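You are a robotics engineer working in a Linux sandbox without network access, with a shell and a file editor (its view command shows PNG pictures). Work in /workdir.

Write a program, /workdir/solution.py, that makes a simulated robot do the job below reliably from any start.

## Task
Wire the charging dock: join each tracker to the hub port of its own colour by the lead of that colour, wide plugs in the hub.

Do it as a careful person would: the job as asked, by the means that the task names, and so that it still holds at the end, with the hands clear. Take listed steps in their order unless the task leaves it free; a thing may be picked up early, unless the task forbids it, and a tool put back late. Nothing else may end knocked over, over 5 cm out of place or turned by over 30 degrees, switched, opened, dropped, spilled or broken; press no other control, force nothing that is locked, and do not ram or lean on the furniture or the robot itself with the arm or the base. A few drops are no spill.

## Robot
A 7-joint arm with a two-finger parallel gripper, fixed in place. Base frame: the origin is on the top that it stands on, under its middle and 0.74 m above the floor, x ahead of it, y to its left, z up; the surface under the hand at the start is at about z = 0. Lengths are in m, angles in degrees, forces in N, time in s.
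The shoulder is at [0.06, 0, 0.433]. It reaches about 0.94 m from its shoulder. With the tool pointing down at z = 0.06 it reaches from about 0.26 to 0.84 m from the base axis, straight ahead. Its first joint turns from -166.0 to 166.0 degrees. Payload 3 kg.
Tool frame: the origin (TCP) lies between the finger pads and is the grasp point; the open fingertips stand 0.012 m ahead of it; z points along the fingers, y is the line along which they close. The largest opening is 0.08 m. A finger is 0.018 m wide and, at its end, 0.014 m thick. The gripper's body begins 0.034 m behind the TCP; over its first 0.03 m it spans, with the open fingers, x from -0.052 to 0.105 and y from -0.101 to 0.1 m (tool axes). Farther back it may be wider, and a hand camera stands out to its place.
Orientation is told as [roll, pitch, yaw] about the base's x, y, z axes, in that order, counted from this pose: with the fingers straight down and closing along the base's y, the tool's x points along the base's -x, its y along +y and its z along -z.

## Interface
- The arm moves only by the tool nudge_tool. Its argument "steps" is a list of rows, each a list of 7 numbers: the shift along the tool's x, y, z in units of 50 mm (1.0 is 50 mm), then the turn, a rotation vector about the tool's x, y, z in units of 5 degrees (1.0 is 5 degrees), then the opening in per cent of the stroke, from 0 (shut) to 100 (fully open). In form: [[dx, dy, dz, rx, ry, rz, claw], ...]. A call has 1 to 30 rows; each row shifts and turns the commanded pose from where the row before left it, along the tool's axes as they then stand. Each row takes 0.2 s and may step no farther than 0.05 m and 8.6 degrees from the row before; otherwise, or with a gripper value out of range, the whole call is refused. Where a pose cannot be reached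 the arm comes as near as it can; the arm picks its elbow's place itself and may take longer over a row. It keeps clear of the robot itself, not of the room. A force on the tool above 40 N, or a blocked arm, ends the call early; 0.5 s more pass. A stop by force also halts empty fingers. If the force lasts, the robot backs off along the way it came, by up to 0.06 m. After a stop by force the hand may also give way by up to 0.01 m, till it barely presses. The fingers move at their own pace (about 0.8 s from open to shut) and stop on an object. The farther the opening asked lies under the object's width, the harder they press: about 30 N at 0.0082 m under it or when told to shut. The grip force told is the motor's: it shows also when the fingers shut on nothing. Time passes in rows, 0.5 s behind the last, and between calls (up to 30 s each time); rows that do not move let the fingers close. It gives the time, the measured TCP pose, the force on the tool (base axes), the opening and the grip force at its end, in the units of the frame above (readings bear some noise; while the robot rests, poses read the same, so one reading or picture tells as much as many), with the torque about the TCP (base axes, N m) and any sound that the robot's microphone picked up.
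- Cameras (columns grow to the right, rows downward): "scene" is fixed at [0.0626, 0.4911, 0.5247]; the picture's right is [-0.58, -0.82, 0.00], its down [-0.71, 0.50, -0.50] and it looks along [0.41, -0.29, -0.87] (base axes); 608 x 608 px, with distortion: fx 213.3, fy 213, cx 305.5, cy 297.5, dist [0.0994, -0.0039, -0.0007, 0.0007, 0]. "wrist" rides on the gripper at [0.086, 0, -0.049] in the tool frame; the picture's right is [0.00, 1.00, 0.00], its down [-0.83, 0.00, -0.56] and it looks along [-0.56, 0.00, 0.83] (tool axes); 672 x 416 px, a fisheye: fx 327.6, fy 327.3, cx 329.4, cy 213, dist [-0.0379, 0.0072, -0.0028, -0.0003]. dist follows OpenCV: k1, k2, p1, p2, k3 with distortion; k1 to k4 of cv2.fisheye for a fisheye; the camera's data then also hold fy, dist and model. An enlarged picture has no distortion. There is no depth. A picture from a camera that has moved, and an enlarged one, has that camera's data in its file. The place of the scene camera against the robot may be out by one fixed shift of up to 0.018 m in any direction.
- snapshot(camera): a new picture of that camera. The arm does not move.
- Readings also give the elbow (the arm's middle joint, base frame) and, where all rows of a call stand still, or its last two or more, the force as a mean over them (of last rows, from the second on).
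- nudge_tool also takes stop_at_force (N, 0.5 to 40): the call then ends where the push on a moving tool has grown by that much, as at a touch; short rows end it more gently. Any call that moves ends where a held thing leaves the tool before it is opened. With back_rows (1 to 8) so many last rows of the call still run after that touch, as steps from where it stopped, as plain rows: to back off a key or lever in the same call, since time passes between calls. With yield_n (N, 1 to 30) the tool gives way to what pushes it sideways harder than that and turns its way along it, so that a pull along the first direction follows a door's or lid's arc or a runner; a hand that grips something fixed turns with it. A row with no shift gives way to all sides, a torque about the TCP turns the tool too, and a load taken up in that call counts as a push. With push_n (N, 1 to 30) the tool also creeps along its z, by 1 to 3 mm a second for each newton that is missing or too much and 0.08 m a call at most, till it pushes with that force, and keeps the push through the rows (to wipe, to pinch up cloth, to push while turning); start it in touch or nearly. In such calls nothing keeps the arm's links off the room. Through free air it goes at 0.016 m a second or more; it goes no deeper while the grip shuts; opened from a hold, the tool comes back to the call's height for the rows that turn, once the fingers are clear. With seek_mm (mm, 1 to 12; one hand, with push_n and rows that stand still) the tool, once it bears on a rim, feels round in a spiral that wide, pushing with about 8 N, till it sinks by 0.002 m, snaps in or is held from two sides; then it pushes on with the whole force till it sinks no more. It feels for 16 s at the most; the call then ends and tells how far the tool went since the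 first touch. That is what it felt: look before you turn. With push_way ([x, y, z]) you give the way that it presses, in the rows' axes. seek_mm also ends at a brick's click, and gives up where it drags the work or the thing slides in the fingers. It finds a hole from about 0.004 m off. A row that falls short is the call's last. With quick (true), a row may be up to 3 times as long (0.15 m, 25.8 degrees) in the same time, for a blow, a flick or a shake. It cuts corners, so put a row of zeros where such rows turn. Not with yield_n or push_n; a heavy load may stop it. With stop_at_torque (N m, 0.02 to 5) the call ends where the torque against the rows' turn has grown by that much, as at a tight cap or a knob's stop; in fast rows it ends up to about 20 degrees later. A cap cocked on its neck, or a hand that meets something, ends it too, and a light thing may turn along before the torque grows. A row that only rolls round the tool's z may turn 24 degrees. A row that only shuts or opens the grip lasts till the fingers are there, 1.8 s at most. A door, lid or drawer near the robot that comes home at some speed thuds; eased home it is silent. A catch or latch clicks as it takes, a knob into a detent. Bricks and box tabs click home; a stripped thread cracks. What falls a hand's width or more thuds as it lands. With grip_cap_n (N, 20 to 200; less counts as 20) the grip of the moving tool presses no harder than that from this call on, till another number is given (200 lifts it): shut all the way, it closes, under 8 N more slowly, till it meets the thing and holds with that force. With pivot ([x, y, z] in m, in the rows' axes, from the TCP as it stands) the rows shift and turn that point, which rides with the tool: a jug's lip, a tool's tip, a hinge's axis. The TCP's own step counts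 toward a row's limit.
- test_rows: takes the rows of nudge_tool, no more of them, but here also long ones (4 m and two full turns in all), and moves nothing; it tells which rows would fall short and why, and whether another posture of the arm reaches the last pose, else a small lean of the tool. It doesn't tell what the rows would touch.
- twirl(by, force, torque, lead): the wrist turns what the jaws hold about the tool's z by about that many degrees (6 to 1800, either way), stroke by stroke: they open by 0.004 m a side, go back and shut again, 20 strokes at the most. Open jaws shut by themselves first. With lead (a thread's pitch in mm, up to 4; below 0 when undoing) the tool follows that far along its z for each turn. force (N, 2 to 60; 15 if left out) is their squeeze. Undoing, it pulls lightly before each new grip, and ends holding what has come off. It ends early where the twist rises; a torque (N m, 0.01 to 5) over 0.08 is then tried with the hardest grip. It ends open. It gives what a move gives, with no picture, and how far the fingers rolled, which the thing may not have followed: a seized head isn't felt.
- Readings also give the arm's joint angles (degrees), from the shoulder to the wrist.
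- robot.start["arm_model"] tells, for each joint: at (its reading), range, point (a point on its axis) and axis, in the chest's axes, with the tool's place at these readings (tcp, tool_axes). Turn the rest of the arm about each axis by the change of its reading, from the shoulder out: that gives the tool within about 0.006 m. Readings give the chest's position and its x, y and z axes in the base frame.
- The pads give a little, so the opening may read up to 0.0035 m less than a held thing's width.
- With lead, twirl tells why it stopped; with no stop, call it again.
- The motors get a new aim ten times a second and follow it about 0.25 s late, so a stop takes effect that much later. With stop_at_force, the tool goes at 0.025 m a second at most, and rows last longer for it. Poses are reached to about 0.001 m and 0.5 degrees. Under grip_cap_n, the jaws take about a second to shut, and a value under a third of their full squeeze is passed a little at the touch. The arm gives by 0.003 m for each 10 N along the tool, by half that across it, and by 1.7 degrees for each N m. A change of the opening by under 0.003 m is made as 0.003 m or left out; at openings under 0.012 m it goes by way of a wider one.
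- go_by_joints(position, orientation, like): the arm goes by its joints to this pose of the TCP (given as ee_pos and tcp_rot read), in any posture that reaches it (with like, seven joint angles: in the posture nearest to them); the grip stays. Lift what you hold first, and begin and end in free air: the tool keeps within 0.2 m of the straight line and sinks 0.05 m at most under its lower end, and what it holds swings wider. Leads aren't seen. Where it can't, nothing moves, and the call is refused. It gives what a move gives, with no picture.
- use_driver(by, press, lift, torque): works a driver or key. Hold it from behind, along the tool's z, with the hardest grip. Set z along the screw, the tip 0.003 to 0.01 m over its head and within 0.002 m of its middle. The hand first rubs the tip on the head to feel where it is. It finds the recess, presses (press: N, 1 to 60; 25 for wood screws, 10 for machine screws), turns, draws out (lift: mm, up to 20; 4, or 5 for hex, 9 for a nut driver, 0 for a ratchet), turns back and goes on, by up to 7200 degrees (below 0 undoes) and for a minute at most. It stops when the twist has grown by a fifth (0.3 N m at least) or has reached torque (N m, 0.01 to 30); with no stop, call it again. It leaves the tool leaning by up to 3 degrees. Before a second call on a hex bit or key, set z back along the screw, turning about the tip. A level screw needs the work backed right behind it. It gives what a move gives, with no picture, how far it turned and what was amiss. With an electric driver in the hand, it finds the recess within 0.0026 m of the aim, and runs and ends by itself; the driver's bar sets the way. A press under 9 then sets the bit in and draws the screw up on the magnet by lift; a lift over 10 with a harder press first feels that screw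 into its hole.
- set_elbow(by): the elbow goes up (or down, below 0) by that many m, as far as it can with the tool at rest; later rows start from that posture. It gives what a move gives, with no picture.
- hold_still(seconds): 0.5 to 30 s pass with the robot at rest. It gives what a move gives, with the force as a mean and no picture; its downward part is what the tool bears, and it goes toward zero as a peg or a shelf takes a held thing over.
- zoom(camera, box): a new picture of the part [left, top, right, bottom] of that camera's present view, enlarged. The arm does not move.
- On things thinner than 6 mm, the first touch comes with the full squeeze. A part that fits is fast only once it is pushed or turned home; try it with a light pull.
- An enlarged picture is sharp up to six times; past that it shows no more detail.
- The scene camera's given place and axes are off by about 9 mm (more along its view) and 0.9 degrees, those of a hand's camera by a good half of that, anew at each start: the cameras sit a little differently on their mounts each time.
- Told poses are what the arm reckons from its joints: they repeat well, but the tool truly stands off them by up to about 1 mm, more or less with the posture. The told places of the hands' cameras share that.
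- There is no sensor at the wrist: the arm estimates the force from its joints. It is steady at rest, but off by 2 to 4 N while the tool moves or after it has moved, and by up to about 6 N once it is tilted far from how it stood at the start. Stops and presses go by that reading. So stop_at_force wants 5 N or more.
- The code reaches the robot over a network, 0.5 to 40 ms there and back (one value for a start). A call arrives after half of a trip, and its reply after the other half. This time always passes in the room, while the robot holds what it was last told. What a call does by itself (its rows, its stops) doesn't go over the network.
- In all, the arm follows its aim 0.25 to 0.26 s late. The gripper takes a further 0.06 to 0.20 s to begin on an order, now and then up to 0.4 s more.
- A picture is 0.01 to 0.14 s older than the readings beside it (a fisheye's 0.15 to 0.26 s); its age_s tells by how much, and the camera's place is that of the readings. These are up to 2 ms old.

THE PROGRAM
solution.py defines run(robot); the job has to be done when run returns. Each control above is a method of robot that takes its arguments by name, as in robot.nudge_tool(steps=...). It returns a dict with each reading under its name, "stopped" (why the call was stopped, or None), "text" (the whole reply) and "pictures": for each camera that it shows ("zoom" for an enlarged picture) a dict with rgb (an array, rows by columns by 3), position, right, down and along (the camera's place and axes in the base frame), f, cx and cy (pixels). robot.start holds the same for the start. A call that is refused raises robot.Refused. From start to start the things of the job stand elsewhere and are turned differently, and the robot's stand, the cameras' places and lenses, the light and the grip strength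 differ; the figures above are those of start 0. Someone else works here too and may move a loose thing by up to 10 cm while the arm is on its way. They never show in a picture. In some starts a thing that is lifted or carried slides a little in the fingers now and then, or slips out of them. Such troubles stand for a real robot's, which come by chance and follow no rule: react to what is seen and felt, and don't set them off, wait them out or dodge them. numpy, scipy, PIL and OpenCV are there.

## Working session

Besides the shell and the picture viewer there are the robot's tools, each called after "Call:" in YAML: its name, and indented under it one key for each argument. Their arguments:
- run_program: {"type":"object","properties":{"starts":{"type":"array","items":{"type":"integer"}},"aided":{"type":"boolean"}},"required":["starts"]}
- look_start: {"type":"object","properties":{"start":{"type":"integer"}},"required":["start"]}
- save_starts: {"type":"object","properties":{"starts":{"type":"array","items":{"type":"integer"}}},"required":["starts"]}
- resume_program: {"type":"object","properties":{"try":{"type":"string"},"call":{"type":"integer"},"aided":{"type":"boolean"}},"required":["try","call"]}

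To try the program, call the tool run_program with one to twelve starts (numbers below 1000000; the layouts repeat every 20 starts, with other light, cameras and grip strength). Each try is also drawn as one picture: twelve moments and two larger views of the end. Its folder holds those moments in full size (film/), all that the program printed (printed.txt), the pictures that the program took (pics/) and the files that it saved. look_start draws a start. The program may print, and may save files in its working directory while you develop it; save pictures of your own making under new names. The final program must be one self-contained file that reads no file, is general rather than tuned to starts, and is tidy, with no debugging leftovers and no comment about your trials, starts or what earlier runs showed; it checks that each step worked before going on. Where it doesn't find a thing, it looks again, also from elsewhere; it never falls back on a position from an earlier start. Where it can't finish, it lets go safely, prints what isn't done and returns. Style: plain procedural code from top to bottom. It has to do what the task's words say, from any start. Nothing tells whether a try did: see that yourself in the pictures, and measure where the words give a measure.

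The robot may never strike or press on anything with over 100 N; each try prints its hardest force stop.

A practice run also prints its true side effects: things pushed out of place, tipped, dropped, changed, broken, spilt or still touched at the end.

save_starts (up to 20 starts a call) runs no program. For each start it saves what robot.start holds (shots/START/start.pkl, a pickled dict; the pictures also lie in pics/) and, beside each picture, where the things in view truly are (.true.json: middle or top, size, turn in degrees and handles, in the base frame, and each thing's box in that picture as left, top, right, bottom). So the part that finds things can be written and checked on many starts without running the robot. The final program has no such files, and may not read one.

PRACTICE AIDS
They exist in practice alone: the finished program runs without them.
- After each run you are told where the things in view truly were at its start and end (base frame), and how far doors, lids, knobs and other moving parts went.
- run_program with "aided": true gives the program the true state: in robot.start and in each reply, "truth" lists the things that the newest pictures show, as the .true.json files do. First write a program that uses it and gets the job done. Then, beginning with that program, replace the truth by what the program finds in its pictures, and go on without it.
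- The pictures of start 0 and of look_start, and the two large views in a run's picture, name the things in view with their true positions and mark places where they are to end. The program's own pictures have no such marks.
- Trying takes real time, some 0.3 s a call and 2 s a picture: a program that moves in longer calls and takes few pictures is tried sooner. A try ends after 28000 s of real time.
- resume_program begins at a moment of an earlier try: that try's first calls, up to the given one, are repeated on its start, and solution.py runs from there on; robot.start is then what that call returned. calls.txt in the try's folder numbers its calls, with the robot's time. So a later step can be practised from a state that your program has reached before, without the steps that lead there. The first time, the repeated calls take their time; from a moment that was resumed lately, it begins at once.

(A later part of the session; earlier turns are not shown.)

```bash
cd /workdir && ls && ls src dev && wc -l src/*.py dev/*.py && cat src/a_base.py src/b_arm.py
```

```text
MUJOCO_LOG.TXT
__pycache__
dev
pics
runs
shots
solution.py
src
start0
dev:
a.png
b.png
ba0.py
ba1.py
cv.py
e1.py
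e10.py
e2.py
e3.py
e4.py
e5.py
e6.py
e7.py
e8.py
e9.py
ex1.py
fake.py
ff.py
fit.py
fv.sh
harness.py
inhand.py
lay.py
layouts.pkl
lib0.py
load.py
m_scene0.png
m_scene1.png
m_wrist0.png
m_wrist1.png
mk.sh
mont.py
phys.py
pl0.py
pl1.py
show.py
src_013
stub.py
sv.py
t1.py
t2.py
t3.py
t4.py
t5.py
t6.py
t7.py
t8.py
t9.py
top0.py

src:
a_base.py
b_arm.py
c_dock.py
d_plugs.py
e_bench.py
f_grip.py
g_run.py
   142 src/a_base.py
   112 src/b_arm.py
   199 src/c_dock.py
   139 src/d_plugs.py
   163 src/e_bench.py
   213 src/f_grip.py
   261 src/g_run.py
    44 dev/ba0.py
    73 dev/ba1.py
    12 dev/cv.py
    17 dev/e1.py
    86 dev/e10.py
    23 dev/e2.py
     5 dev/e3.py
    11 dev/e4.py
    13 dev/e5.py
    30 dev/e6.py
    20 dev/e7.py
    11 dev/e8.py
    72 dev/e9.py
    12 dev/ex1.py
    96 dev/fake.py
     6 dev/ff.py
    20 dev/fit.py
    35 dev/harness.py
    12 dev/inhand.py
    23 dev/lay.py
    50 dev/lib0.py
    23 dev/load.py
    13 dev/mont.py
   111 dev/phys.py
    27 dev/pl0.py
    18 dev/pl1.py
    12 dev/show.py
    55 dev/stub.py
    20 dev/sv.py
     8 dev/t1.py
    29 dev/t2.py
    15 dev/t3.py
     8 dev/t4.py
    47 dev/t5.py
    25 dev/t6.py
    16 dev/t7.py
    22 dev/t8.py
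    25 dev/t9.py
    19 dev/top0.py
  2393 total
"""Wire the charging dock: each lead joins the hub port and the tracker of its colour."""
import functools
import itertools

import cv2
import numpy as np
from scipy import ndimage
from scipy.optimize import least_squares, linear_sum_assignment
from scipy.spatial.transform import Rotation

UP = np.array([0.0, 0.0, 1.0])
COLOURS = ("red", "yellow", "green", "blue", "white")
HUES = {"red": 3.0, "yellow": 52.0, "green": 125.0, "blue": 217.0}

# The dock's build, in its own frame: x along it, y out of the ports' face, z up from the bench.
HUB_PITCH = 0.029
HUB_TOP = 0.0562
LABEL_WIDTH = 0.0222
TOP_LABEL_Y = (-0.0019, -0.0226)
FRONT_LABEL_Z = (0.0448, 0.0532)
PORT_Z = 0.034
RIMS = {"wide": (0.0139, 0.0063), "narrow": (0.0097, 0.0043)}
FIRST_TRACKER, TRACKER_PITCH = 0.118, 0.072

# The plugs' build: the body's width and thickness, the tip's lead on the body's middle, and where that middle rests.
BODY = {"wide": (0.0158, 0.009), "narrow": (0.0118, 0.009), "on edge": (0.009, 0.013)}
TIP = {"wide": 0.0225, "narrow": 0.020}
SHOULDER = -0.013
COLLAR_HOLD = SHOULDER - 0.0106
LYING_Z = 0.0045
SEATED_Y = 0.0147

# Once the dock is measured, all places are told in its frame. WAY leads into the ports.
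WAY = np.array([0.0, -1.0, 0.0])
WAY_YAW = -np.pi / 2
CARRY_Z = 0.09
MAP_CORNER, MAP_CELL, MAP_SHAPE = np.array([-0.42, 0.0]), 0.001, (300, 840)

# How much it matters to catch a bit of a loose cord, of a plug, or of a cord that is plugged in.
LOOSE, THICK, TIED = 0.24, 0.48, 0.6
MOST_TRIES = 16

# The robot's build: the corner of the plate that it stands on, and its hand in the tool frame.
PLATE_CORNER = np.array([0.156, 0.221, 0.101])
FINGERTIP = 0.012
CAMERA_AT = np.array([0.0855, 0.0, -0.0495])
TOOL_DOWN = np.diag([-1.0, 1.0, -1.0])


def unit(v):
    return v / (np.linalg.norm(v, axis=-1, keepdims=True) + 1e-12)


def spin(rotvec):
    return Rotation.from_rotvec(rotvec).as_matrix()


def heading(angle):
    return np.array([np.cos(angle), np.sin(angle), 0.0])


def angle_between(a, b):
    return np.degrees(np.linalg.norm(Rotation.from_matrix(a.T @ b).as_rotvec()))


# ---------------------------------------------------------------- cameras

def make_view(picture, mount=None):
    """A picture with its camera; mount holds the shift, turn and focal error found by calibration."""
    view = dict(picture)
    view["told_axes"] = Rotation.from_matrix(np.array([picture[k] for k in ("right", "down", "along")]).T).as_matrix()
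    return mounted(view, np.zeros(7) if mount is None else mount)


def mounted(view, mount):
    told = view["told_axes"]
    return dict(view, axes=told @ spin(mount[3:6]), centre=view["position"] + told @ mount[:3],
                focal=view["f"] * (1 + mount[6]))


def lens_radius(view, tangent):
    """Distance from the picture's middle, in focal lengths, of a ray that has this tangent."""
    k = view.get("dist")
    if k is None:
        return tangent
    if view["model"] == "fisheye":
        a = np.arctan(tangent)
        return a * np.polyval([k[3], k[2], k[1], k[0], 1.0], a * a)
    return tangent * np.polyval([k[1], k[0], 1.0], tangent * tangent)


def project(view, points):
    q = (points - view["centre"]) @ view["axes"]
    xy = q[..., :2] / np.maximum(q[..., 2:], 1e-3)
    if view.get("dist") is not None:
        r = np.linalg.norm(xy, axis=-1, keepdims=True) + 1e-9
        xy = xy * lens_radius(view, r) / r
    return xy * view["focal"] + [view["cx"], view["cy"]]


def rays(view, pixels):
    xy = (np.asarray(pixels, float) - [view["cx"], view["cy"]]) / view["focal"]
    if view.get("dist") is not None:
        tangents = np.tan(np.linspace(0, 1.3 if view["model"] == "fisheye" else 1.15, 400))
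        r = np.linalg.norm(xy, axis=-1, keepdims=True) + 1e-9
        xy = xy * np.interp(r, lens_radius(view, tangents), tangents) / r
    return np.concatenate([xy, np.ones_like(xy[..., :1])], -1) @ view["axes"].T


def on_level(view, pixels, z):
    d = rays(view, pixels)
    return view["centre"] + d * (z - view["centre"][2]) / np.minimum(d[..., 2:], -1e-3)


def in_picture(view, pixels, margin=4):
    rows, columns = view["rgb"].shape[:2]
    return (pixels.min(-1) > margin) & (pixels[..., 0] < columns - margin) & (pixels[..., 1] < rows - margin)


def sample(image, pixels):
    """The picture's values at pixels of any shape (..., 2)."""
    flat = pixels.reshape(-1, 2).astype(np.float32)
    padded = np.resize(flat, (len(flat) // 1024 + 1, 1024, 2))
    values = cv2.remap(image, padded[..., 0], padded[..., 1], cv2.INTER_LINEAR, borderMode=cv2.BORDER_REPLICATE)
    return values.reshape(-1, *image.shape[2:])[:len(flat)].reshape(pixels.shape[:-1] + image.shape[2:])


def balanced(rgb):
    """The picture without its colour cast, as floats."""
    image = rgb.astype(np.float32)
    some = image[::6, ::6].reshape(-1, 3)
    top = some.max(1)
    grey = some[(top > 50) & (top < 250) & (some.min(1) > 0.65 * top)]
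    if len(grey) > 50:
        image /= np.median(grey / grey.mean(1, keepdims=True), axis=0)
    return image


def hue_masks(image, least=0.25):
    hsv = cv2.cvtColor(image, cv2.COLOR_RGB2HSV)
    strong = (hsv[..., 1] > least) & (hsv[..., 1] * hsv[..., 2] > 20)
    return {name: strong & (np.abs((hsv[..., 0] - hue + 180) % 360 - 180) < 23) for name, hue in HUES.items()}


# ---------------------------------------------------------------- the arm

def tool_axes(way, tilt, roll=0.0):
    """Fingers leaning by tilt degrees from straight down toward the level direction way, camera ahead, rolled about way."""
    t = np.radians(tilt)
    x, z = way * np.cos(t) + UP * np.sin(t), way * np.sin(t) - UP * np.cos(t)
    return spin(way * np.radians(roll)) @ np.array([x, np.cross(z, x), z]).T


def tcp_of(tip, axes):
    """The TCP's place with the fingertips' middle at tip."""
    return tip - FINGERTIP * axes[:, 2]


def note(arm, reply):
    """Keep the readings of a reply, in the frame that the arm works in."""
    arm["reply"] = reply
    arm["pos"] = (np.array(reply["ee_pos"], float) - arm["origin"]) @ arm["frame"]
    arm["axes"] = arm["frame"].T @ Rotation.from_euler("xyz", reply["tcp_rot"], degrees=True).as_matrix() @ TOOL_DOWN
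    arm["width"] = reply["gripper_width"]
    arm["popped"] |= "pop" in str(reply.get("heard", ""))
    if reply["stopped"] or "aim" not in arm:
        arm["aim"], arm["aim_axes"] = arm["pos"], arm["axes"]
    return reply


def work_from(arm, origin, frame):
    """Leave the base frame for one with this origin and these axes."""
    arm["aim"], arm["aim_axes"] = (arm["aim"] - origin) @ frame, frame.T @ arm["aim_axes"]
    arm["origin"], arm["frame"] = origin, frame
    note(arm, arm["reply"])


def leg(pos=None, axes=None, opening=None, step=0.045, rows=1):
    """One stretch of a move; what is left out stays as it is."""
    return pos, axes, opening, step, rows


def rows_of(arm, legs, most_turn):
    """The rows that run these legs, and the commanded pose and opening after each."""
    rows, aims = [], []
    pos, axes, opening = arm["aim"], arm["aim_axes"], arm["opening"]
    for to, to_axes, to_opening, step, least in legs:
        to, to_axes = pos if to is None else to, axes if to_axes is None else to_axes
        opening = opening if to_opening is None else to_opening
        turn = Rotation.from_matrix(axes.T @ to_axes).as_rotvec()
        count = int(np.ceil(max(least, np.linalg.norm(to - pos) / step, np.degrees(np.linalg.norm(turn)) / most_turn)))
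        shift = (to - pos) / count
        for _ in range(count):
            rows.append(np.r_[axes.T @ shift / 0.05, np.degrees(turn) / count / 5, opening / 0.0008].tolist())
            pos, axes = pos + shift, axes @ spin(turn / count)
            aims.append((pos, axes, opening))
    return rows, aims


def in_reach(arm, *poses):
    """Whether the arm could pass through these poses in turn."""
    rows, _ = rows_of(arm, [leg(pos, axes, step=1.0) for pos, axes in poses], 60)
    text = arm["robot"].test_rows(steps=rows)["text"]
    return "every row is in reach" in text


def move(arm, *legs, **options):
    """Run the legs, in as few calls as may be. False where the arm was stopped."""
    rows, aims = rows_of(arm, legs, 8.3)
    arm["heard"] = ""
    for first in range(0, len(rows), 30):
        arm["aim"], arm["aim_axes"], arm["opening"] = aims[min(first + 30, len(rows)) - 1]
        reply = note(arm, arm["robot"].nudge_tool(steps=rows[first:first + 30], **options))
        arm["heard"] += str(reply.get("heard", ""))
        if reply["stopped"]:
            return False
    return True


def fly(arm, *legs):
    """A move that ends in free air, where the measured pose has to agree with the commanded one."""
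    done = move(arm, *legs)
    arrived = np.linalg.norm(arm["pos"] - arm["aim"]) < 0.004 and angle_between(arm["axes"], arm["aim_axes"]) < 2.5
    share = 0.6 if arrived else 1.0
    arm["aim"] = arm["aim"] + share * (arm["pos"] - arm["aim"])
    arm["aim_axes"] = arm["aim_axes"] @ spin(share * Rotation.from_matrix(arm["aim_axes"].T @ arm["axes"]).as_rotvec())
    return done and arrived


def above(pos, z=CARRY_Z):
    return np.array([pos[0], pos[1], z])


def rise(arm):
    """The legs, if any, that bring the hand straight up to where it may travel."""
    return [leg(above(arm["aim"]), step=0.025)] if arm["aim"][2] < CARRY_Z - 0.01 else []


def look(arm, size=None, middle=(330, 208)):
    """A picture from the hand: the whole of it, or a square of that size enlarged."""
    if size is None:
        picture = arm["robot"].snapshot(camera="wrist")["pictures"]["wrist"]
    else:
        left, top = int(np.clip(middle[0] - size / 2, 0, 672 - size)), int(np.clip(middle[1] - size / 2, 0, 416 - size))
        picture = arm["robot"].zoom(camera="wrist", box=[left, top, left + size, top + size])["pictures"]["zoom"]
    view = make_view(picture, arm["mount"])
    return dict(view, centre=(view["centre"] - arm["origin"]) @ arm["frame"], axes=arm["frame"].T @ view["axes"],
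                tool=arm["pos"], tool_axes=arm["axes"])


def camera_to(arm, place, way, tilt):
    """Bring the hand's camera to that place and let the arm come to rest."""
    axes = tool_axes(way, tilt)
    return fly(arm, *rise(arm), leg(place - axes @ CAMERA_AT, axes), leg())
```

```bash
cd /workdir && cat src/e_bench.py src/f_grip.py
```

```text
# ---------------------------------------------------------------- keeping track of the bench

def missing(bench, colour):
    return [kind for kind in TIP if (colour, kind) not in bench["seated"]]


def seats(bench, colour):
    return [bench["ports"][colour, kind] for kind in TIP if (colour, kind) in bench["seated"]]


@functools.lru_cache(maxsize=None)
def map_points():
    columns, rows = np.meshgrid(np.arange(MAP_SHAPE[1]), np.arange(MAP_SHAPE[0]))
    return np.stack([MAP_CORNER[0] + columns * MAP_CELL, MAP_CORNER[1] + rows * MAP_CELL, 0 * rows + 0.003], -1)


def plainly_seen(view, evidence, point, margin):
    """Whether a place on the bench lies in the picture with that much room round it, and not behind the hand."""
    pixels = project(view, point + margin * box_corners((-1, 1), (0, 1), (0,)))
    ahead = project(view, point + margin * WAY)
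    return in_picture(view, np.vstack([pixels, ahead])).all() and sample(evidence["clear"], pixels).min() > 0.5


def update_plugs(bench, view, evidence, colour):
    """Merge what a picture shows of a colour's loose plugs with what was known of them."""
    kinds = missing(bench, colour)
    fresh = [plug for plug in find_plugs(view, evidence, colour, seats(bench, colour))
             if plainly_seen(view, evidence, plug["pose"][:3], 0.012) and abs(plug["pose"][0]) < 0.40 and plug["pose"][1] < 0.29]
    older = [plug for plug in bench["plugs"] if plug["colour"] == colour and not plainly_seen(view, evidence, plug["pose"][:3], 0.02)]
    for plug in older:
        plug["score"] = min(plug["score"], 0.7)
    kept = []
    for plug in sorted(fresh + older, key=lambda p: -p["score"]):
        if len(kept) < len(kinds) and all(np.linalg.norm(plug["pose"][:2] - other["pose"][:2]) > 0.011 for other in kept):
            kept.append(plug)
    kept.sort(key=lambda p: -p["wideness"])
    if len(kept) == 1 and kept[0]["wideness"] < 0:
        kinds = kinds[-1:]
    for plug, kind in zip(kept, kinds):
        plug["kind"] = kind
    bench["plugs"] = [plug for plug in bench["plugs"] if plug["colour"] != colour] + kept


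def look_down(arm, bench, x, y, height, size):
    """Take a picture from straight above a place and enter the leads and plugs in it: (view, evidence)."""
    camera_to(arm, np.array([x, y, height]), WAY, 30)
    view = look(arm, size, (330, 170))
    evidence = bench_evidence(view)
    pixels = project(view, map_points())
    seen = in_picture(view, pixels) & (sample(evidence["clear"], pixels) > 0.9)
    for colour in COLOURS:
        bench["map"][colour][seen] = sample(evidence[colour], pixels[seen]) > 0.55
        if missing(bench, colour):
            update_plugs(bench, view, evidence, colour)
    return view, evidence


def along_the_dock(arm, bench, count):
    """Places spread along the row of ports, the nearer end first."""
    places = np.linspace(min(bench["ports"].values()) + 0.03, max(bench["ports"].values()), count)
    return places if arm["pos"][0] < places.mean() else places[::-1]


def survey(arm, bench, closely=False):
    """Look over the whole bench in front of the dock."""
    bench["plugs"] = []
    if not closely:
        for x in along_the_dock(arm, bench, 3):
            look_down(arm, bench, x, 0.14, 0.27, 330)
    else:
        for y in (0.06, 0.17):
            for x in along_the_dock(arm, bench, 4):
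                look_down(arm, bench, 1.15 * x, y, 0.21, 320)
    print("survey", [(p["colour"][0] + p["kind"][0], round(p["score"], 2), *(p["pose"][:2] * 1000).round().astype(int).tolist(), round((np.degrees(p["pose"][3]) + 270) % 360 - 180)) for p in bench["plugs"]])  #dbg


def inspect(arm, bench, plug):
    """Look at a plug from right above: (plug, view, evidence), or None where it isn't there any more."""
    for _ in range(3):
        place = plug["pose"][:3]
        x, y, _ = place - 0.012 * heading(plug["pose"][3])
        view, evidence = look_down(arm, bench, x, max(y, 0.04), 0.19, 320)
        near = [other for other in bench["plugs"]
                if other["colour"] == plug["colour"] and plainly_seen(view, evidence, other["pose"][:3], 0.012)]
        if not near:
            return None
        plug = min(near, key=lambda other: np.linalg.norm(other["pose"][:3] - place) + 0.03 * (other["kind"] != plug["kind"]))
        if np.linalg.norm(plug["pose"][:3] - place) < 0.025:
            break
    return plug, view, evidence


def judge_seat(view, evidence, bench, port, leeway=0.0018):
    """Enter whether a picture from above shows this plug in its port, and whether it stands proud. Gives its pose there."""
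    home = np.array([bench["ports"][port], SEATED_Y, PORT_Z, WAY_YAW, 0])
    score, pose = fit_plug(view, evidence[port[0]], plug_outline(*BODY[port[1]]), home, [0.0007, 0.003, 0, 0.04, 0], (0.0012, 0.0006))
    print("seat", *port, round(score, 2), ((pose - home) * 1000).round(1))  #dbg
    bench["seated"].discard(port)
    bench["proud"].discard(port)
    if score > 0.45 and abs(pose[0] - home[0]) < 0.003 and pose[1] < TIP[port[1]] + 0.001:
        bench["seated"].add(port)
        if pose[1] > SEATED_Y + leeway:
            bench["proud"].add(port)
    return pose


def look_at_seat(arm, bench, port, leeway=0.0018):
    return judge_seat(*look_down(arm, bench, bench["ports"][port], 0.06, 0.21, 380), bench, port, leeway)


def check_seats(arm, bench):
    """Look at every plug that should be seated, and once more from right above at those that don't seem to be."""
    ports, places = sorted(bench["seated"]), along_the_dock(arm, bench, 3)
    for x in places:
        near = [port for port in ports if places[np.abs(places - bench["ports"][port]).argmin()] == x]
        if near:
            view, evidence = look_down(arm, bench, x, 0.035, 0.22, 380)
            for port in near:
                judge_seat(view, evidence, bench, port)
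    for port in ports:
        if port not in bench["seated"] - bench["proud"]:
            look_at_seat(arm, bench, port)
    arm["popped"] = False


# ---------------------------------------------------------------- choosing the next plug

def covering(bench, colour, plug):
    """How much the lead of that colour, once plugged in, would be in the way of taking this plug."""
    a, b = bench["ports"][colour, "wide"], bench["ports"][colour, "narrow"]
    share = np.linspace(0, 1, 60)
    bow = np.c_[a + (b - a) * np.interp(share, (0, 0.14, 0.4, 0.6, 0.86, 1), (0, 0.02, 0.35, 0.65, 0.98, 1)),
                np.interp(share, (0, 0.4, 0.5, 0.6, 1), (0, 0.14, 0.155, 0.14, 0))]
    x, y = plug["pose"][:2]
    beneath = np.exp(-(min(abs(x - a), abs(x - b)) / 0.035) ** 2) * np.interp(y, (0.05, 0.09), (1.5, 0))
    return np.exp(-(np.linalg.norm(bow - (x, y), axis=1).min() / 0.02) ** 2) + beneath


def end_price(bench, plug):
    """The trouble of taking this plug now: what lies round it, and where that would leave the other end of its lead."""
    colour, kind = plug["colour"], plug["kind"]
    near = np.linalg.norm(map_points()[::2, ::2] - plug["pose"][:3], axis=-1) < 0.018
    price = sum(layer[::2, ::2][near].sum() for name, layer in bench["map"].items() if name != colour) / 40
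    price += 4 * (bench["tries"][colour, kind] // 4) + 5 * (plug["score"] < 0.5)
    for mate in bench["plugs"]:
        if mate["colour"] == colour and mate is not plug:
            port = bench["ports"][colour, kind]
            side = np.sign(mate["pose"][0] - plug["pose"][0])
            gap, span = side * (mate["pose"][0] - port), side * (bench["ports"][colour, mate["kind"]] - port)
            price += 2 * np.exp(-(gap / 0.045) ** 2) + (gap < 0) * (1.5 * (span > 0) - 3 * gap)
    return price - 3 * len(seats(bench, colour))


def next_plug(bench):
    """Lead by lead, in the order in which the finished ones cover least of the others."""
    left = [plug for plug in bench["plugs"] if bench["tries"][plug["colour"], plug["kind"]] < MOST_TRIES]
    colours = sorted({plug["colour"] for plug in left})
    covers = {(a, b): sum(covering(bench, a, plug) for plug in left if plug["colour"] == b) for a in colours for b in colours}
    outlook = {colour: min(sum(covers[pair] for pair in itertools.combinations(order, 2))
                           for order in itertools.permutations(colours) if order[0] == colour) for colour in colours}
    return min(left, key=lambda plug: outlook[plug["colour"]] + end_price(bench, plug), default=None)


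# ---------------------------------------------------------------- choosing a grip

def hand_points(tip, axes, opening):
    """With the fingertips' middle at tip: the lowest corners of the hand, its camera and its fingers, with a little to spare."""
    body = [(x * side, y, z) for x, z in ((0.021, -0.033), (0.03, -0.06)) for side in (-1, 1) for y in np.linspace(-0.104, 0.104, 27)]
    camera = [(x, y, z) for x, z in ((0.07, -0.056), (0.099, -0.038), (0.108, -0.055)) for y in (-0.024, 0, 0.024)]
    fingers = [(x, side * (opening / 2 + y), z) for x in (-0.01, 0, 0.01) for side in (-1, 1)
               for y, z in ((0, FINGERTIP), (0.007, FINGERTIP), (0.0155, FINGERTIP), (0.021, -0.012))]
    return np.array(body + camera + fingers) @ axes.T + tcp_of(tip, axes)


def hand_clear(arm, bench, tip, axes, opening):
    """Whether the fingertips can come straight down to this place past the dock, the seated plugs and the robot's plate."""
    points = hand_points(tip, axes, opening)
    x, y, z = points.T
    hit = (np.abs(x) < 0.305) & (((y < 0.001) & (z < HUB_TOP + 0.001)) | ((y < 0.007) & (z < 0.008)))
    for port in bench["seated"]:
        half = np.where(y < SEATED_Y - SHOULDER, BODY[port[1]][0] / 2, 0.004)
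        hit |= (np.abs(x - bench["ports"][port]) < half + 0.0005) & (y < 0.038) & (z < PORT_Z + 0.006)
    return not (hit | (points @ arm["frame"].T + arm["origin"] < PLATE_CORNER).all(1)).any()


def beyond_the_dock(tip, axes):
    """How far the hand reaches out low past the ends of the dock, where other things stand."""
    x, _, z = hand_points(tip, axes, 0.02).T
    return max(0.0, np.abs(x[z < 0.12]).max(initial=0) - 0.38)


def hanging(places):
    """The places, each at the height at which a cord from a seated plug would pass it."""
    return np.concatenate([places[..., :2], np.interp(places[..., 1:2], (0.045, 0.09, 0.16), (PORT_Z, 0.025, 0.005))], -1)


def lying(places):
    return np.concatenate([places[..., :2], np.full_like(places[..., :1], 0.004)], -1)


def follow_cord(view, layer, start, direction, level):
    """The first 9 cm of a cord that leaves start in that direction: its places, its directions, and where it is seen."""
    bends = np.array(list(itertools.product((-0.12, 0, 0.12), *[np.linspace(-28, 28, 11)] * 3)))
    turned = bends[:, :1] + np.cumsum(np.repeat(bends[:, 1:], 10, 1), 1) * 0.003
    places = level(start[:2] + np.cumsum(np.stack([np.cos(direction + turned), np.sin(direction + turned)], -1), 1) * 0.003)
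    seen = sample(cv2.GaussianBlur(layer, (0, 0), 0.001 * view["focal"] / view["centre"][2]), project(view, places))
    best = np.argmax(np.minimum(seen, 0.8).mean(1) - 0.002 * np.abs(bends[:, 1:]).sum(1) - 0.2 * np.abs(bends[:, 0]))
    return places[best], direction + turned[best], seen[best] > 0.45


def clutter_round(view, evidence, bench, plug, cord):
    """What lies and hangs round a plug and its cord: places on the bench with their weights, and places in the air."""
    colour, frame = plug["colour"], plug_frames(plug["pose"])
    along, across = np.meshgrid(np.arange(-66, 32) * 0.002, np.arange(-42, 43) * 0.002)
    places = plug["pose"][:2] + along[..., None] * frame[0, :2] + across[..., None] * frame[1, :2]
    half = BODY[plug["kind"]][0] / 2 + 0.002
    weights, in_air = np.zeros_like(along), np.zeros_like(along, bool)
    for name in COLOURS:
        layer = evidence[name] * evidence["clear"]
        if name == colour:
            hide(view, layer, box_corners((SHOULDER - 0.002, 0.025), (-half, half), (-0.004, 0.004)) @ frame + plug["pose"][:3])
            hide(view, layer, box_corners((-0.026, SHOULDER), (-0.0055, 0.0055), (-0.002, 0.002)) @ frame + plug["pose"][:3])
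            for place in cord:
                hide(view, layer, place + box_corners((-0.004, 0.004), (-0.004, 0.004), (0,)))
        elif name == "white":
            hide(view, layer, box_corners((0.011, 0.025), (-half, half), (-0.003, 0.003)) @ frame + plug["pose"][:3])
        low = sample(layer, project(view, lying(places))) > 0.55
        tied = len(seats(bench, name))
        if tied:
            in_air |= (sample(layer, project(view, hanging(places))) > 0.55) & (places[..., 1] < 0.11)
            low &= (places[..., 1] > 0.075) | (tied == 1 and name != colour)
        thick = cv2.morphologyEx(low.astype(np.uint8), cv2.MORPH_OPEN, np.ones((4, 4), np.uint8)) > 0
        weights = np.maximum(weights, np.where(thick, THICK, low * (TIED if tied else LOOSE)))
    for other in bench["plugs"]:
        if other is not plug:
            a, b = np.moveaxis((places - other["pose"][:2]) @ plug_frames(other["pose"])[:2, :2].T, -1, 0)
            weights[(np.abs(a - 0.016) < 0.006) & (np.abs(b) < 0.005)] = THICK
    known = [np.c_[np.full(40, bench["ports"][port]), np.linspace(0.005, 0.05, 40)] for port in bench["seated"]]
    for x in seats(bench, colour):
        own, _, seen = follow_cord(view, evidence[colour], np.array([x, 0.037]), -WAY_YAW, hanging)
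        known += 3 * [own[seen, :2]]
    return places[weights > 0], weights[weights > 0], np.vstack([places[in_air]] + known)


def grip_options(plug, cord, directions, seen):
    """Ways to take a plug: by its body or collar for the port, or anywhere on it or its cord to move it on the bench.

    With a run-in the fingers land that much nearer the tip and sweep back, pushing leads off the plug."""
    middle, yaw = plug["pose"][:3], plug["pose"][3]
    width = BODY["on edge" if plug["on edge"] else plug["kind"]][0]
    holds = [("body", toe - 0.009 * np.cos(np.radians(tilt)), tilt, turn, run_in, price)
             for tilt, toe, price in ((14, 0.008, 0), (7, 0.008, 0.1), (14, 0.003, 0.3), (25, 0.009, 0.05), (35, 0.009, 0.3))
             for turn in range(-30, 31, 10) for run_in in (0, 0.011, 0.021, 0.031)]
    holds += [("collar", COLLAR_HOLD, 7, turn, run_in, 0.5) for turn in (-8, 0, 8) for run_in in (-0.002, 0, 0.012, 0.024, 0.036, 0.048)]
    if plug["on edge"]:
        holds = []
    holds += [("any", place, tilt, turn + reverse, 0, 3 + reverse / 180 + abs(place) * 15 + tilt / 100)
              for place in (-0.024, -0.012, 0, 0.01, 0.02) for tilt in (7, 30) for turn in range(-45, 46, 15) for reverse in (0, 180)]
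    options = []
    for hold, place, tilt, turn, run_in, price in holds:
        askew = np.radians(abs((turn + 90) % 180 - 90))
        foremost = place + run_in + 0.009 + 0.02 * np.sin(askew)
        opening = (width if foremost > SHOULDER - 0.003 else 0.006) / np.cos(askew) + 0.026 * np.tan(askew) + 0.0065
        options.append({"hold": hold, "place": place, "tilt": tilt, "yaw": yaw + np.radians(turn), "opening": opening,
                        "tip": middle + heading(yaw) * place, "run-in": heading(yaw) * run_in,
                        "price": price + 4 * askew ** 2 + (0.2 + 8 * run_in if run_in > 0 else 0)})
    for index, tilt, turn in itertools.product(range(5, 28, 2), (7, 20), (0, -0.4, 0.4)):
        if seen[index - 2:index + 3].all():
            options.append({"hold": "cord", "tilt": tilt, "yaw": directions[index] + np.pi + turn, "opening": 0.0125 + 0.015 * abs(turn),
                            "tip": cord[index], "run-in": np.zeros(3), "price": 3.3 + 0.05 * index + abs(turn) + tilt / 100})
    return options


def finger_zones(places, tips, yaws, openings, margin):
    """For each grip and place: how far ahead of the fingertips' middle it is, whether between the fingers, whether under one."""
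    dx, dy = np.moveaxis(places - tips[:, None, :2], -1, 0)
    ahead = dx * np.cos(yaws) + dy * np.sin(yaws)
    out = np.abs(dy * np.cos(yaws) - dx * np.sin(yaws)) - openings / 2
    return ahead, out < margin, (out >= margin) & (out < 0.0155)


def priced_grips(options, plug, low, weights, in_air):
    """Each option with each side step, as (price, option, side step), the cheapest first.

    With a side step the fingers come down where nothing hangs and slide in under the hanging cords, which they push aside."""
    yaws, openings, prices = (np.array([[option[key]] for option in options]) for key in ("yaw", "opening", "price"))
    run_ins = np.array([option["run-in"] for option in options])
    landings = np.array([option["tip"] for option in options]) + run_ins
    ahead, between, under = finger_zones(low, landings, yaws, openings, 0.001)
    level_with = (ahead > -0.012) & (ahead < 0.01)
    swept = (between | under) & (ahead <= -0.012) & (ahead > -0.012 - np.linalg.norm(run_ins, axis=1, keepdims=True))
    in_the_way = level_with * (between + under * np.where(weights == THICK, 1, 0.06 / weights)) + 0.05 * swept
    prices = prices[:, 0] + in_the_way @ weights
    steps = [np.zeros(3)] + [length * heading(plug["pose"][3] + turn) for length in (0.012, 0.024, 0.036) for turn in np.arange(8) * np.pi / 4]
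    table = []
    for step in steps if len(in_air) else steps[:1]:
        ahead, between, under = finger_zones(in_air, landings + step, yaws, openings, 0.0035)
        caught = (np.abs(ahead) < 0.012) * (TIED * between + (0.25 if step.any() else 0.06) * under)
        table.append(prices + caught.sum(1) + 0.4 * step.any() + 15 * np.linalg.norm(step))
    table = np.array(table)
    return [(table[s, o], options[o], steps[s]) for s, o in zip(*np.unravel_index(np.argsort(table, None)[:2500], table.shape))]


def carry_axes(grip):
    """The tool's axes with the held plug level and pointing into the ports. The pads set a body square, but not a collar."""
    return tool_axes(WAY, grip["tilt"], grip["roll"] if grip["hold"] == "collar" else 0)


def seated_tip(bench, plug, grip):
    """Where the fingertips are with the plug home in its port."""
    return np.array([bench["ports"][plug["colour"], plug["kind"]], SEATED_Y - grip["place"], PORT_Z - plug["pose"][2] + grip["tip"][2]])


def fitted_in(arm, bench, plug, option, step):
    """The option as a grip, with the least roll that lifts the hand's near end over the dock. None where there is no room."""
    side = -np.sign(np.cos(option["yaw"]))
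    for roll in (0, 3) if option["hold"] == "cord" else (0, 4, 8, 11):
        height = 0.001 + 0.009 * np.sin(np.radians(option["tilt"])) + (option["opening"] / 2 + 0.014) * np.sin(np.radians(roll))
        if roll and height > 0.009:
            break
        tip = above(option["tip"], height)
        touchdown = tip + option["run-in"]
        path = [above(touchdown + step, height + 0.0105), above(touchdown, height + 0.0105)] * bool(step.any()) + [touchdown]
        grip = dict(option, tip=tip, path=path, roll=side * roll, axes=tool_axes(heading(option["yaw"]), option["tilt"], side * roll))
        if all(hand_clear(arm, bench, place, grip["axes"], grip["opening"]) for place in [tip] + path):
            held = BODY[plug["kind"]][0] if grip["hold"] == "body" else 0.005
            if grip["hold"] in ("any", "cord") or hand_clear(arm, bench, seated_tip(bench, plug, grip), carry_axes(grip), held):
                return grip
    return None


def way_out(arm, bench, plug, grip, clutter):
    """The shift that draws a gripped plug out from under whatever lies or hangs over it ahead of the fingers."""
    along, across = ((clutter - plug["pose"][:2]) @ plug_frames(plug["pose"])[:2, :2].T).T
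    over = along[(np.abs(across) < 0.011) & (along > (grip["tip"] - plug["pose"][:3]) @ heading(plug["pose"][3])) & (along < 0.025)]
    if len(over) > 2:
        back = -heading(plug["pose"][3]) * min(0.03 - over.min(), 0.06)
        for shift in (back, 0.7 * back - 0.015 * WAY, -0.025 * WAY):
            if all(hand_clear(arm, bench, grip["tip"] + share * shift, grip["axes"], 0.016) for share in (0.5, 1)):
                return shift
    return np.zeros(3)


def plan_grip(arm, bench, plug, view, evidence):
    """The cheapest grip that the hand has room for and the arm can reach; after failures, chance brings in others."""
    middle, yaw = plug["pose"][:3], plug["pose"][3]
    cord = follow_cord(view, evidence[plug["colour"]] * evidence["clear"], middle - 0.0225 * heading(yaw), yaw + np.pi, lying)
    low, weights, in_air = clutter_round(view, evidence, bench, plug, cord[0])
    options = grip_options(plug, *cord)
    tries = bench["tries"][plug["colour"], plug["kind"]]
    for option, chance in zip(options, np.random.default_rng(tries).random(len(options))):
        option["price"] += 0.6 * max(tries - 1, 0) * chance
    grips = []
    for price, option, step in priced_grips(options, plug, low, weights, in_air):
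        if price > 12 or len(grips) >= 40:
            break
        grip = fitted_in(arm, bench, plug, option, step)
        if grip:
            grips.append(dict(grip, price=price + 0.03 * abs(grip["roll"]) + 15 * beyond_the_dock(grip["path"][0], grip["axes"])))
    refused = []
    for grip in sorted(grips, key=lambda g: g["price"]):
        if any(angle_between(grip["axes"], axes) < 4 for axes in refused):
            continue
        pos = tcp_of(grip["tip"], grip["axes"])
        path = [(above(pos), grip["axes"]), (pos, grip["axes"]), (above(pos), grip["axes"])]
        if grip["hold"] in ("body", "collar"):
            home = tcp_of(seated_tip(bench, plug, grip), carry_axes(grip))
            path += [(above(home - 0.04 * WAY), carry_axes(grip)), (home, carry_axes(grip))]
        if in_reach(arm, *path):
            grip["way out"] = way_out(arm, bench, plug, grip, np.vstack([low, in_air]))
            print("grip", grip["hold"], "at %d tilt %d turn %d roll %d open %d" % ((grip["tip"] - middle) @ heading(yaw) * 1000, grip["tilt"], (np.degrees(grip["yaw"] - yaw) + 180) % 360 - 180, grip["roll"], grip["opening"] * 1000), "run-in %d" % (grip["run-in"] @ heading(yaw) * 1000), "step", ((grip["path"][0] - grip["path"][-1])[:2] * 1000).round(), "out", (grip["way out"][:2] * 1000).round(), "price %.2f" % grip["price"], "refused", len(refused))  #dbg
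            return grip
        refused.append(grip["axes"])
    return None
```

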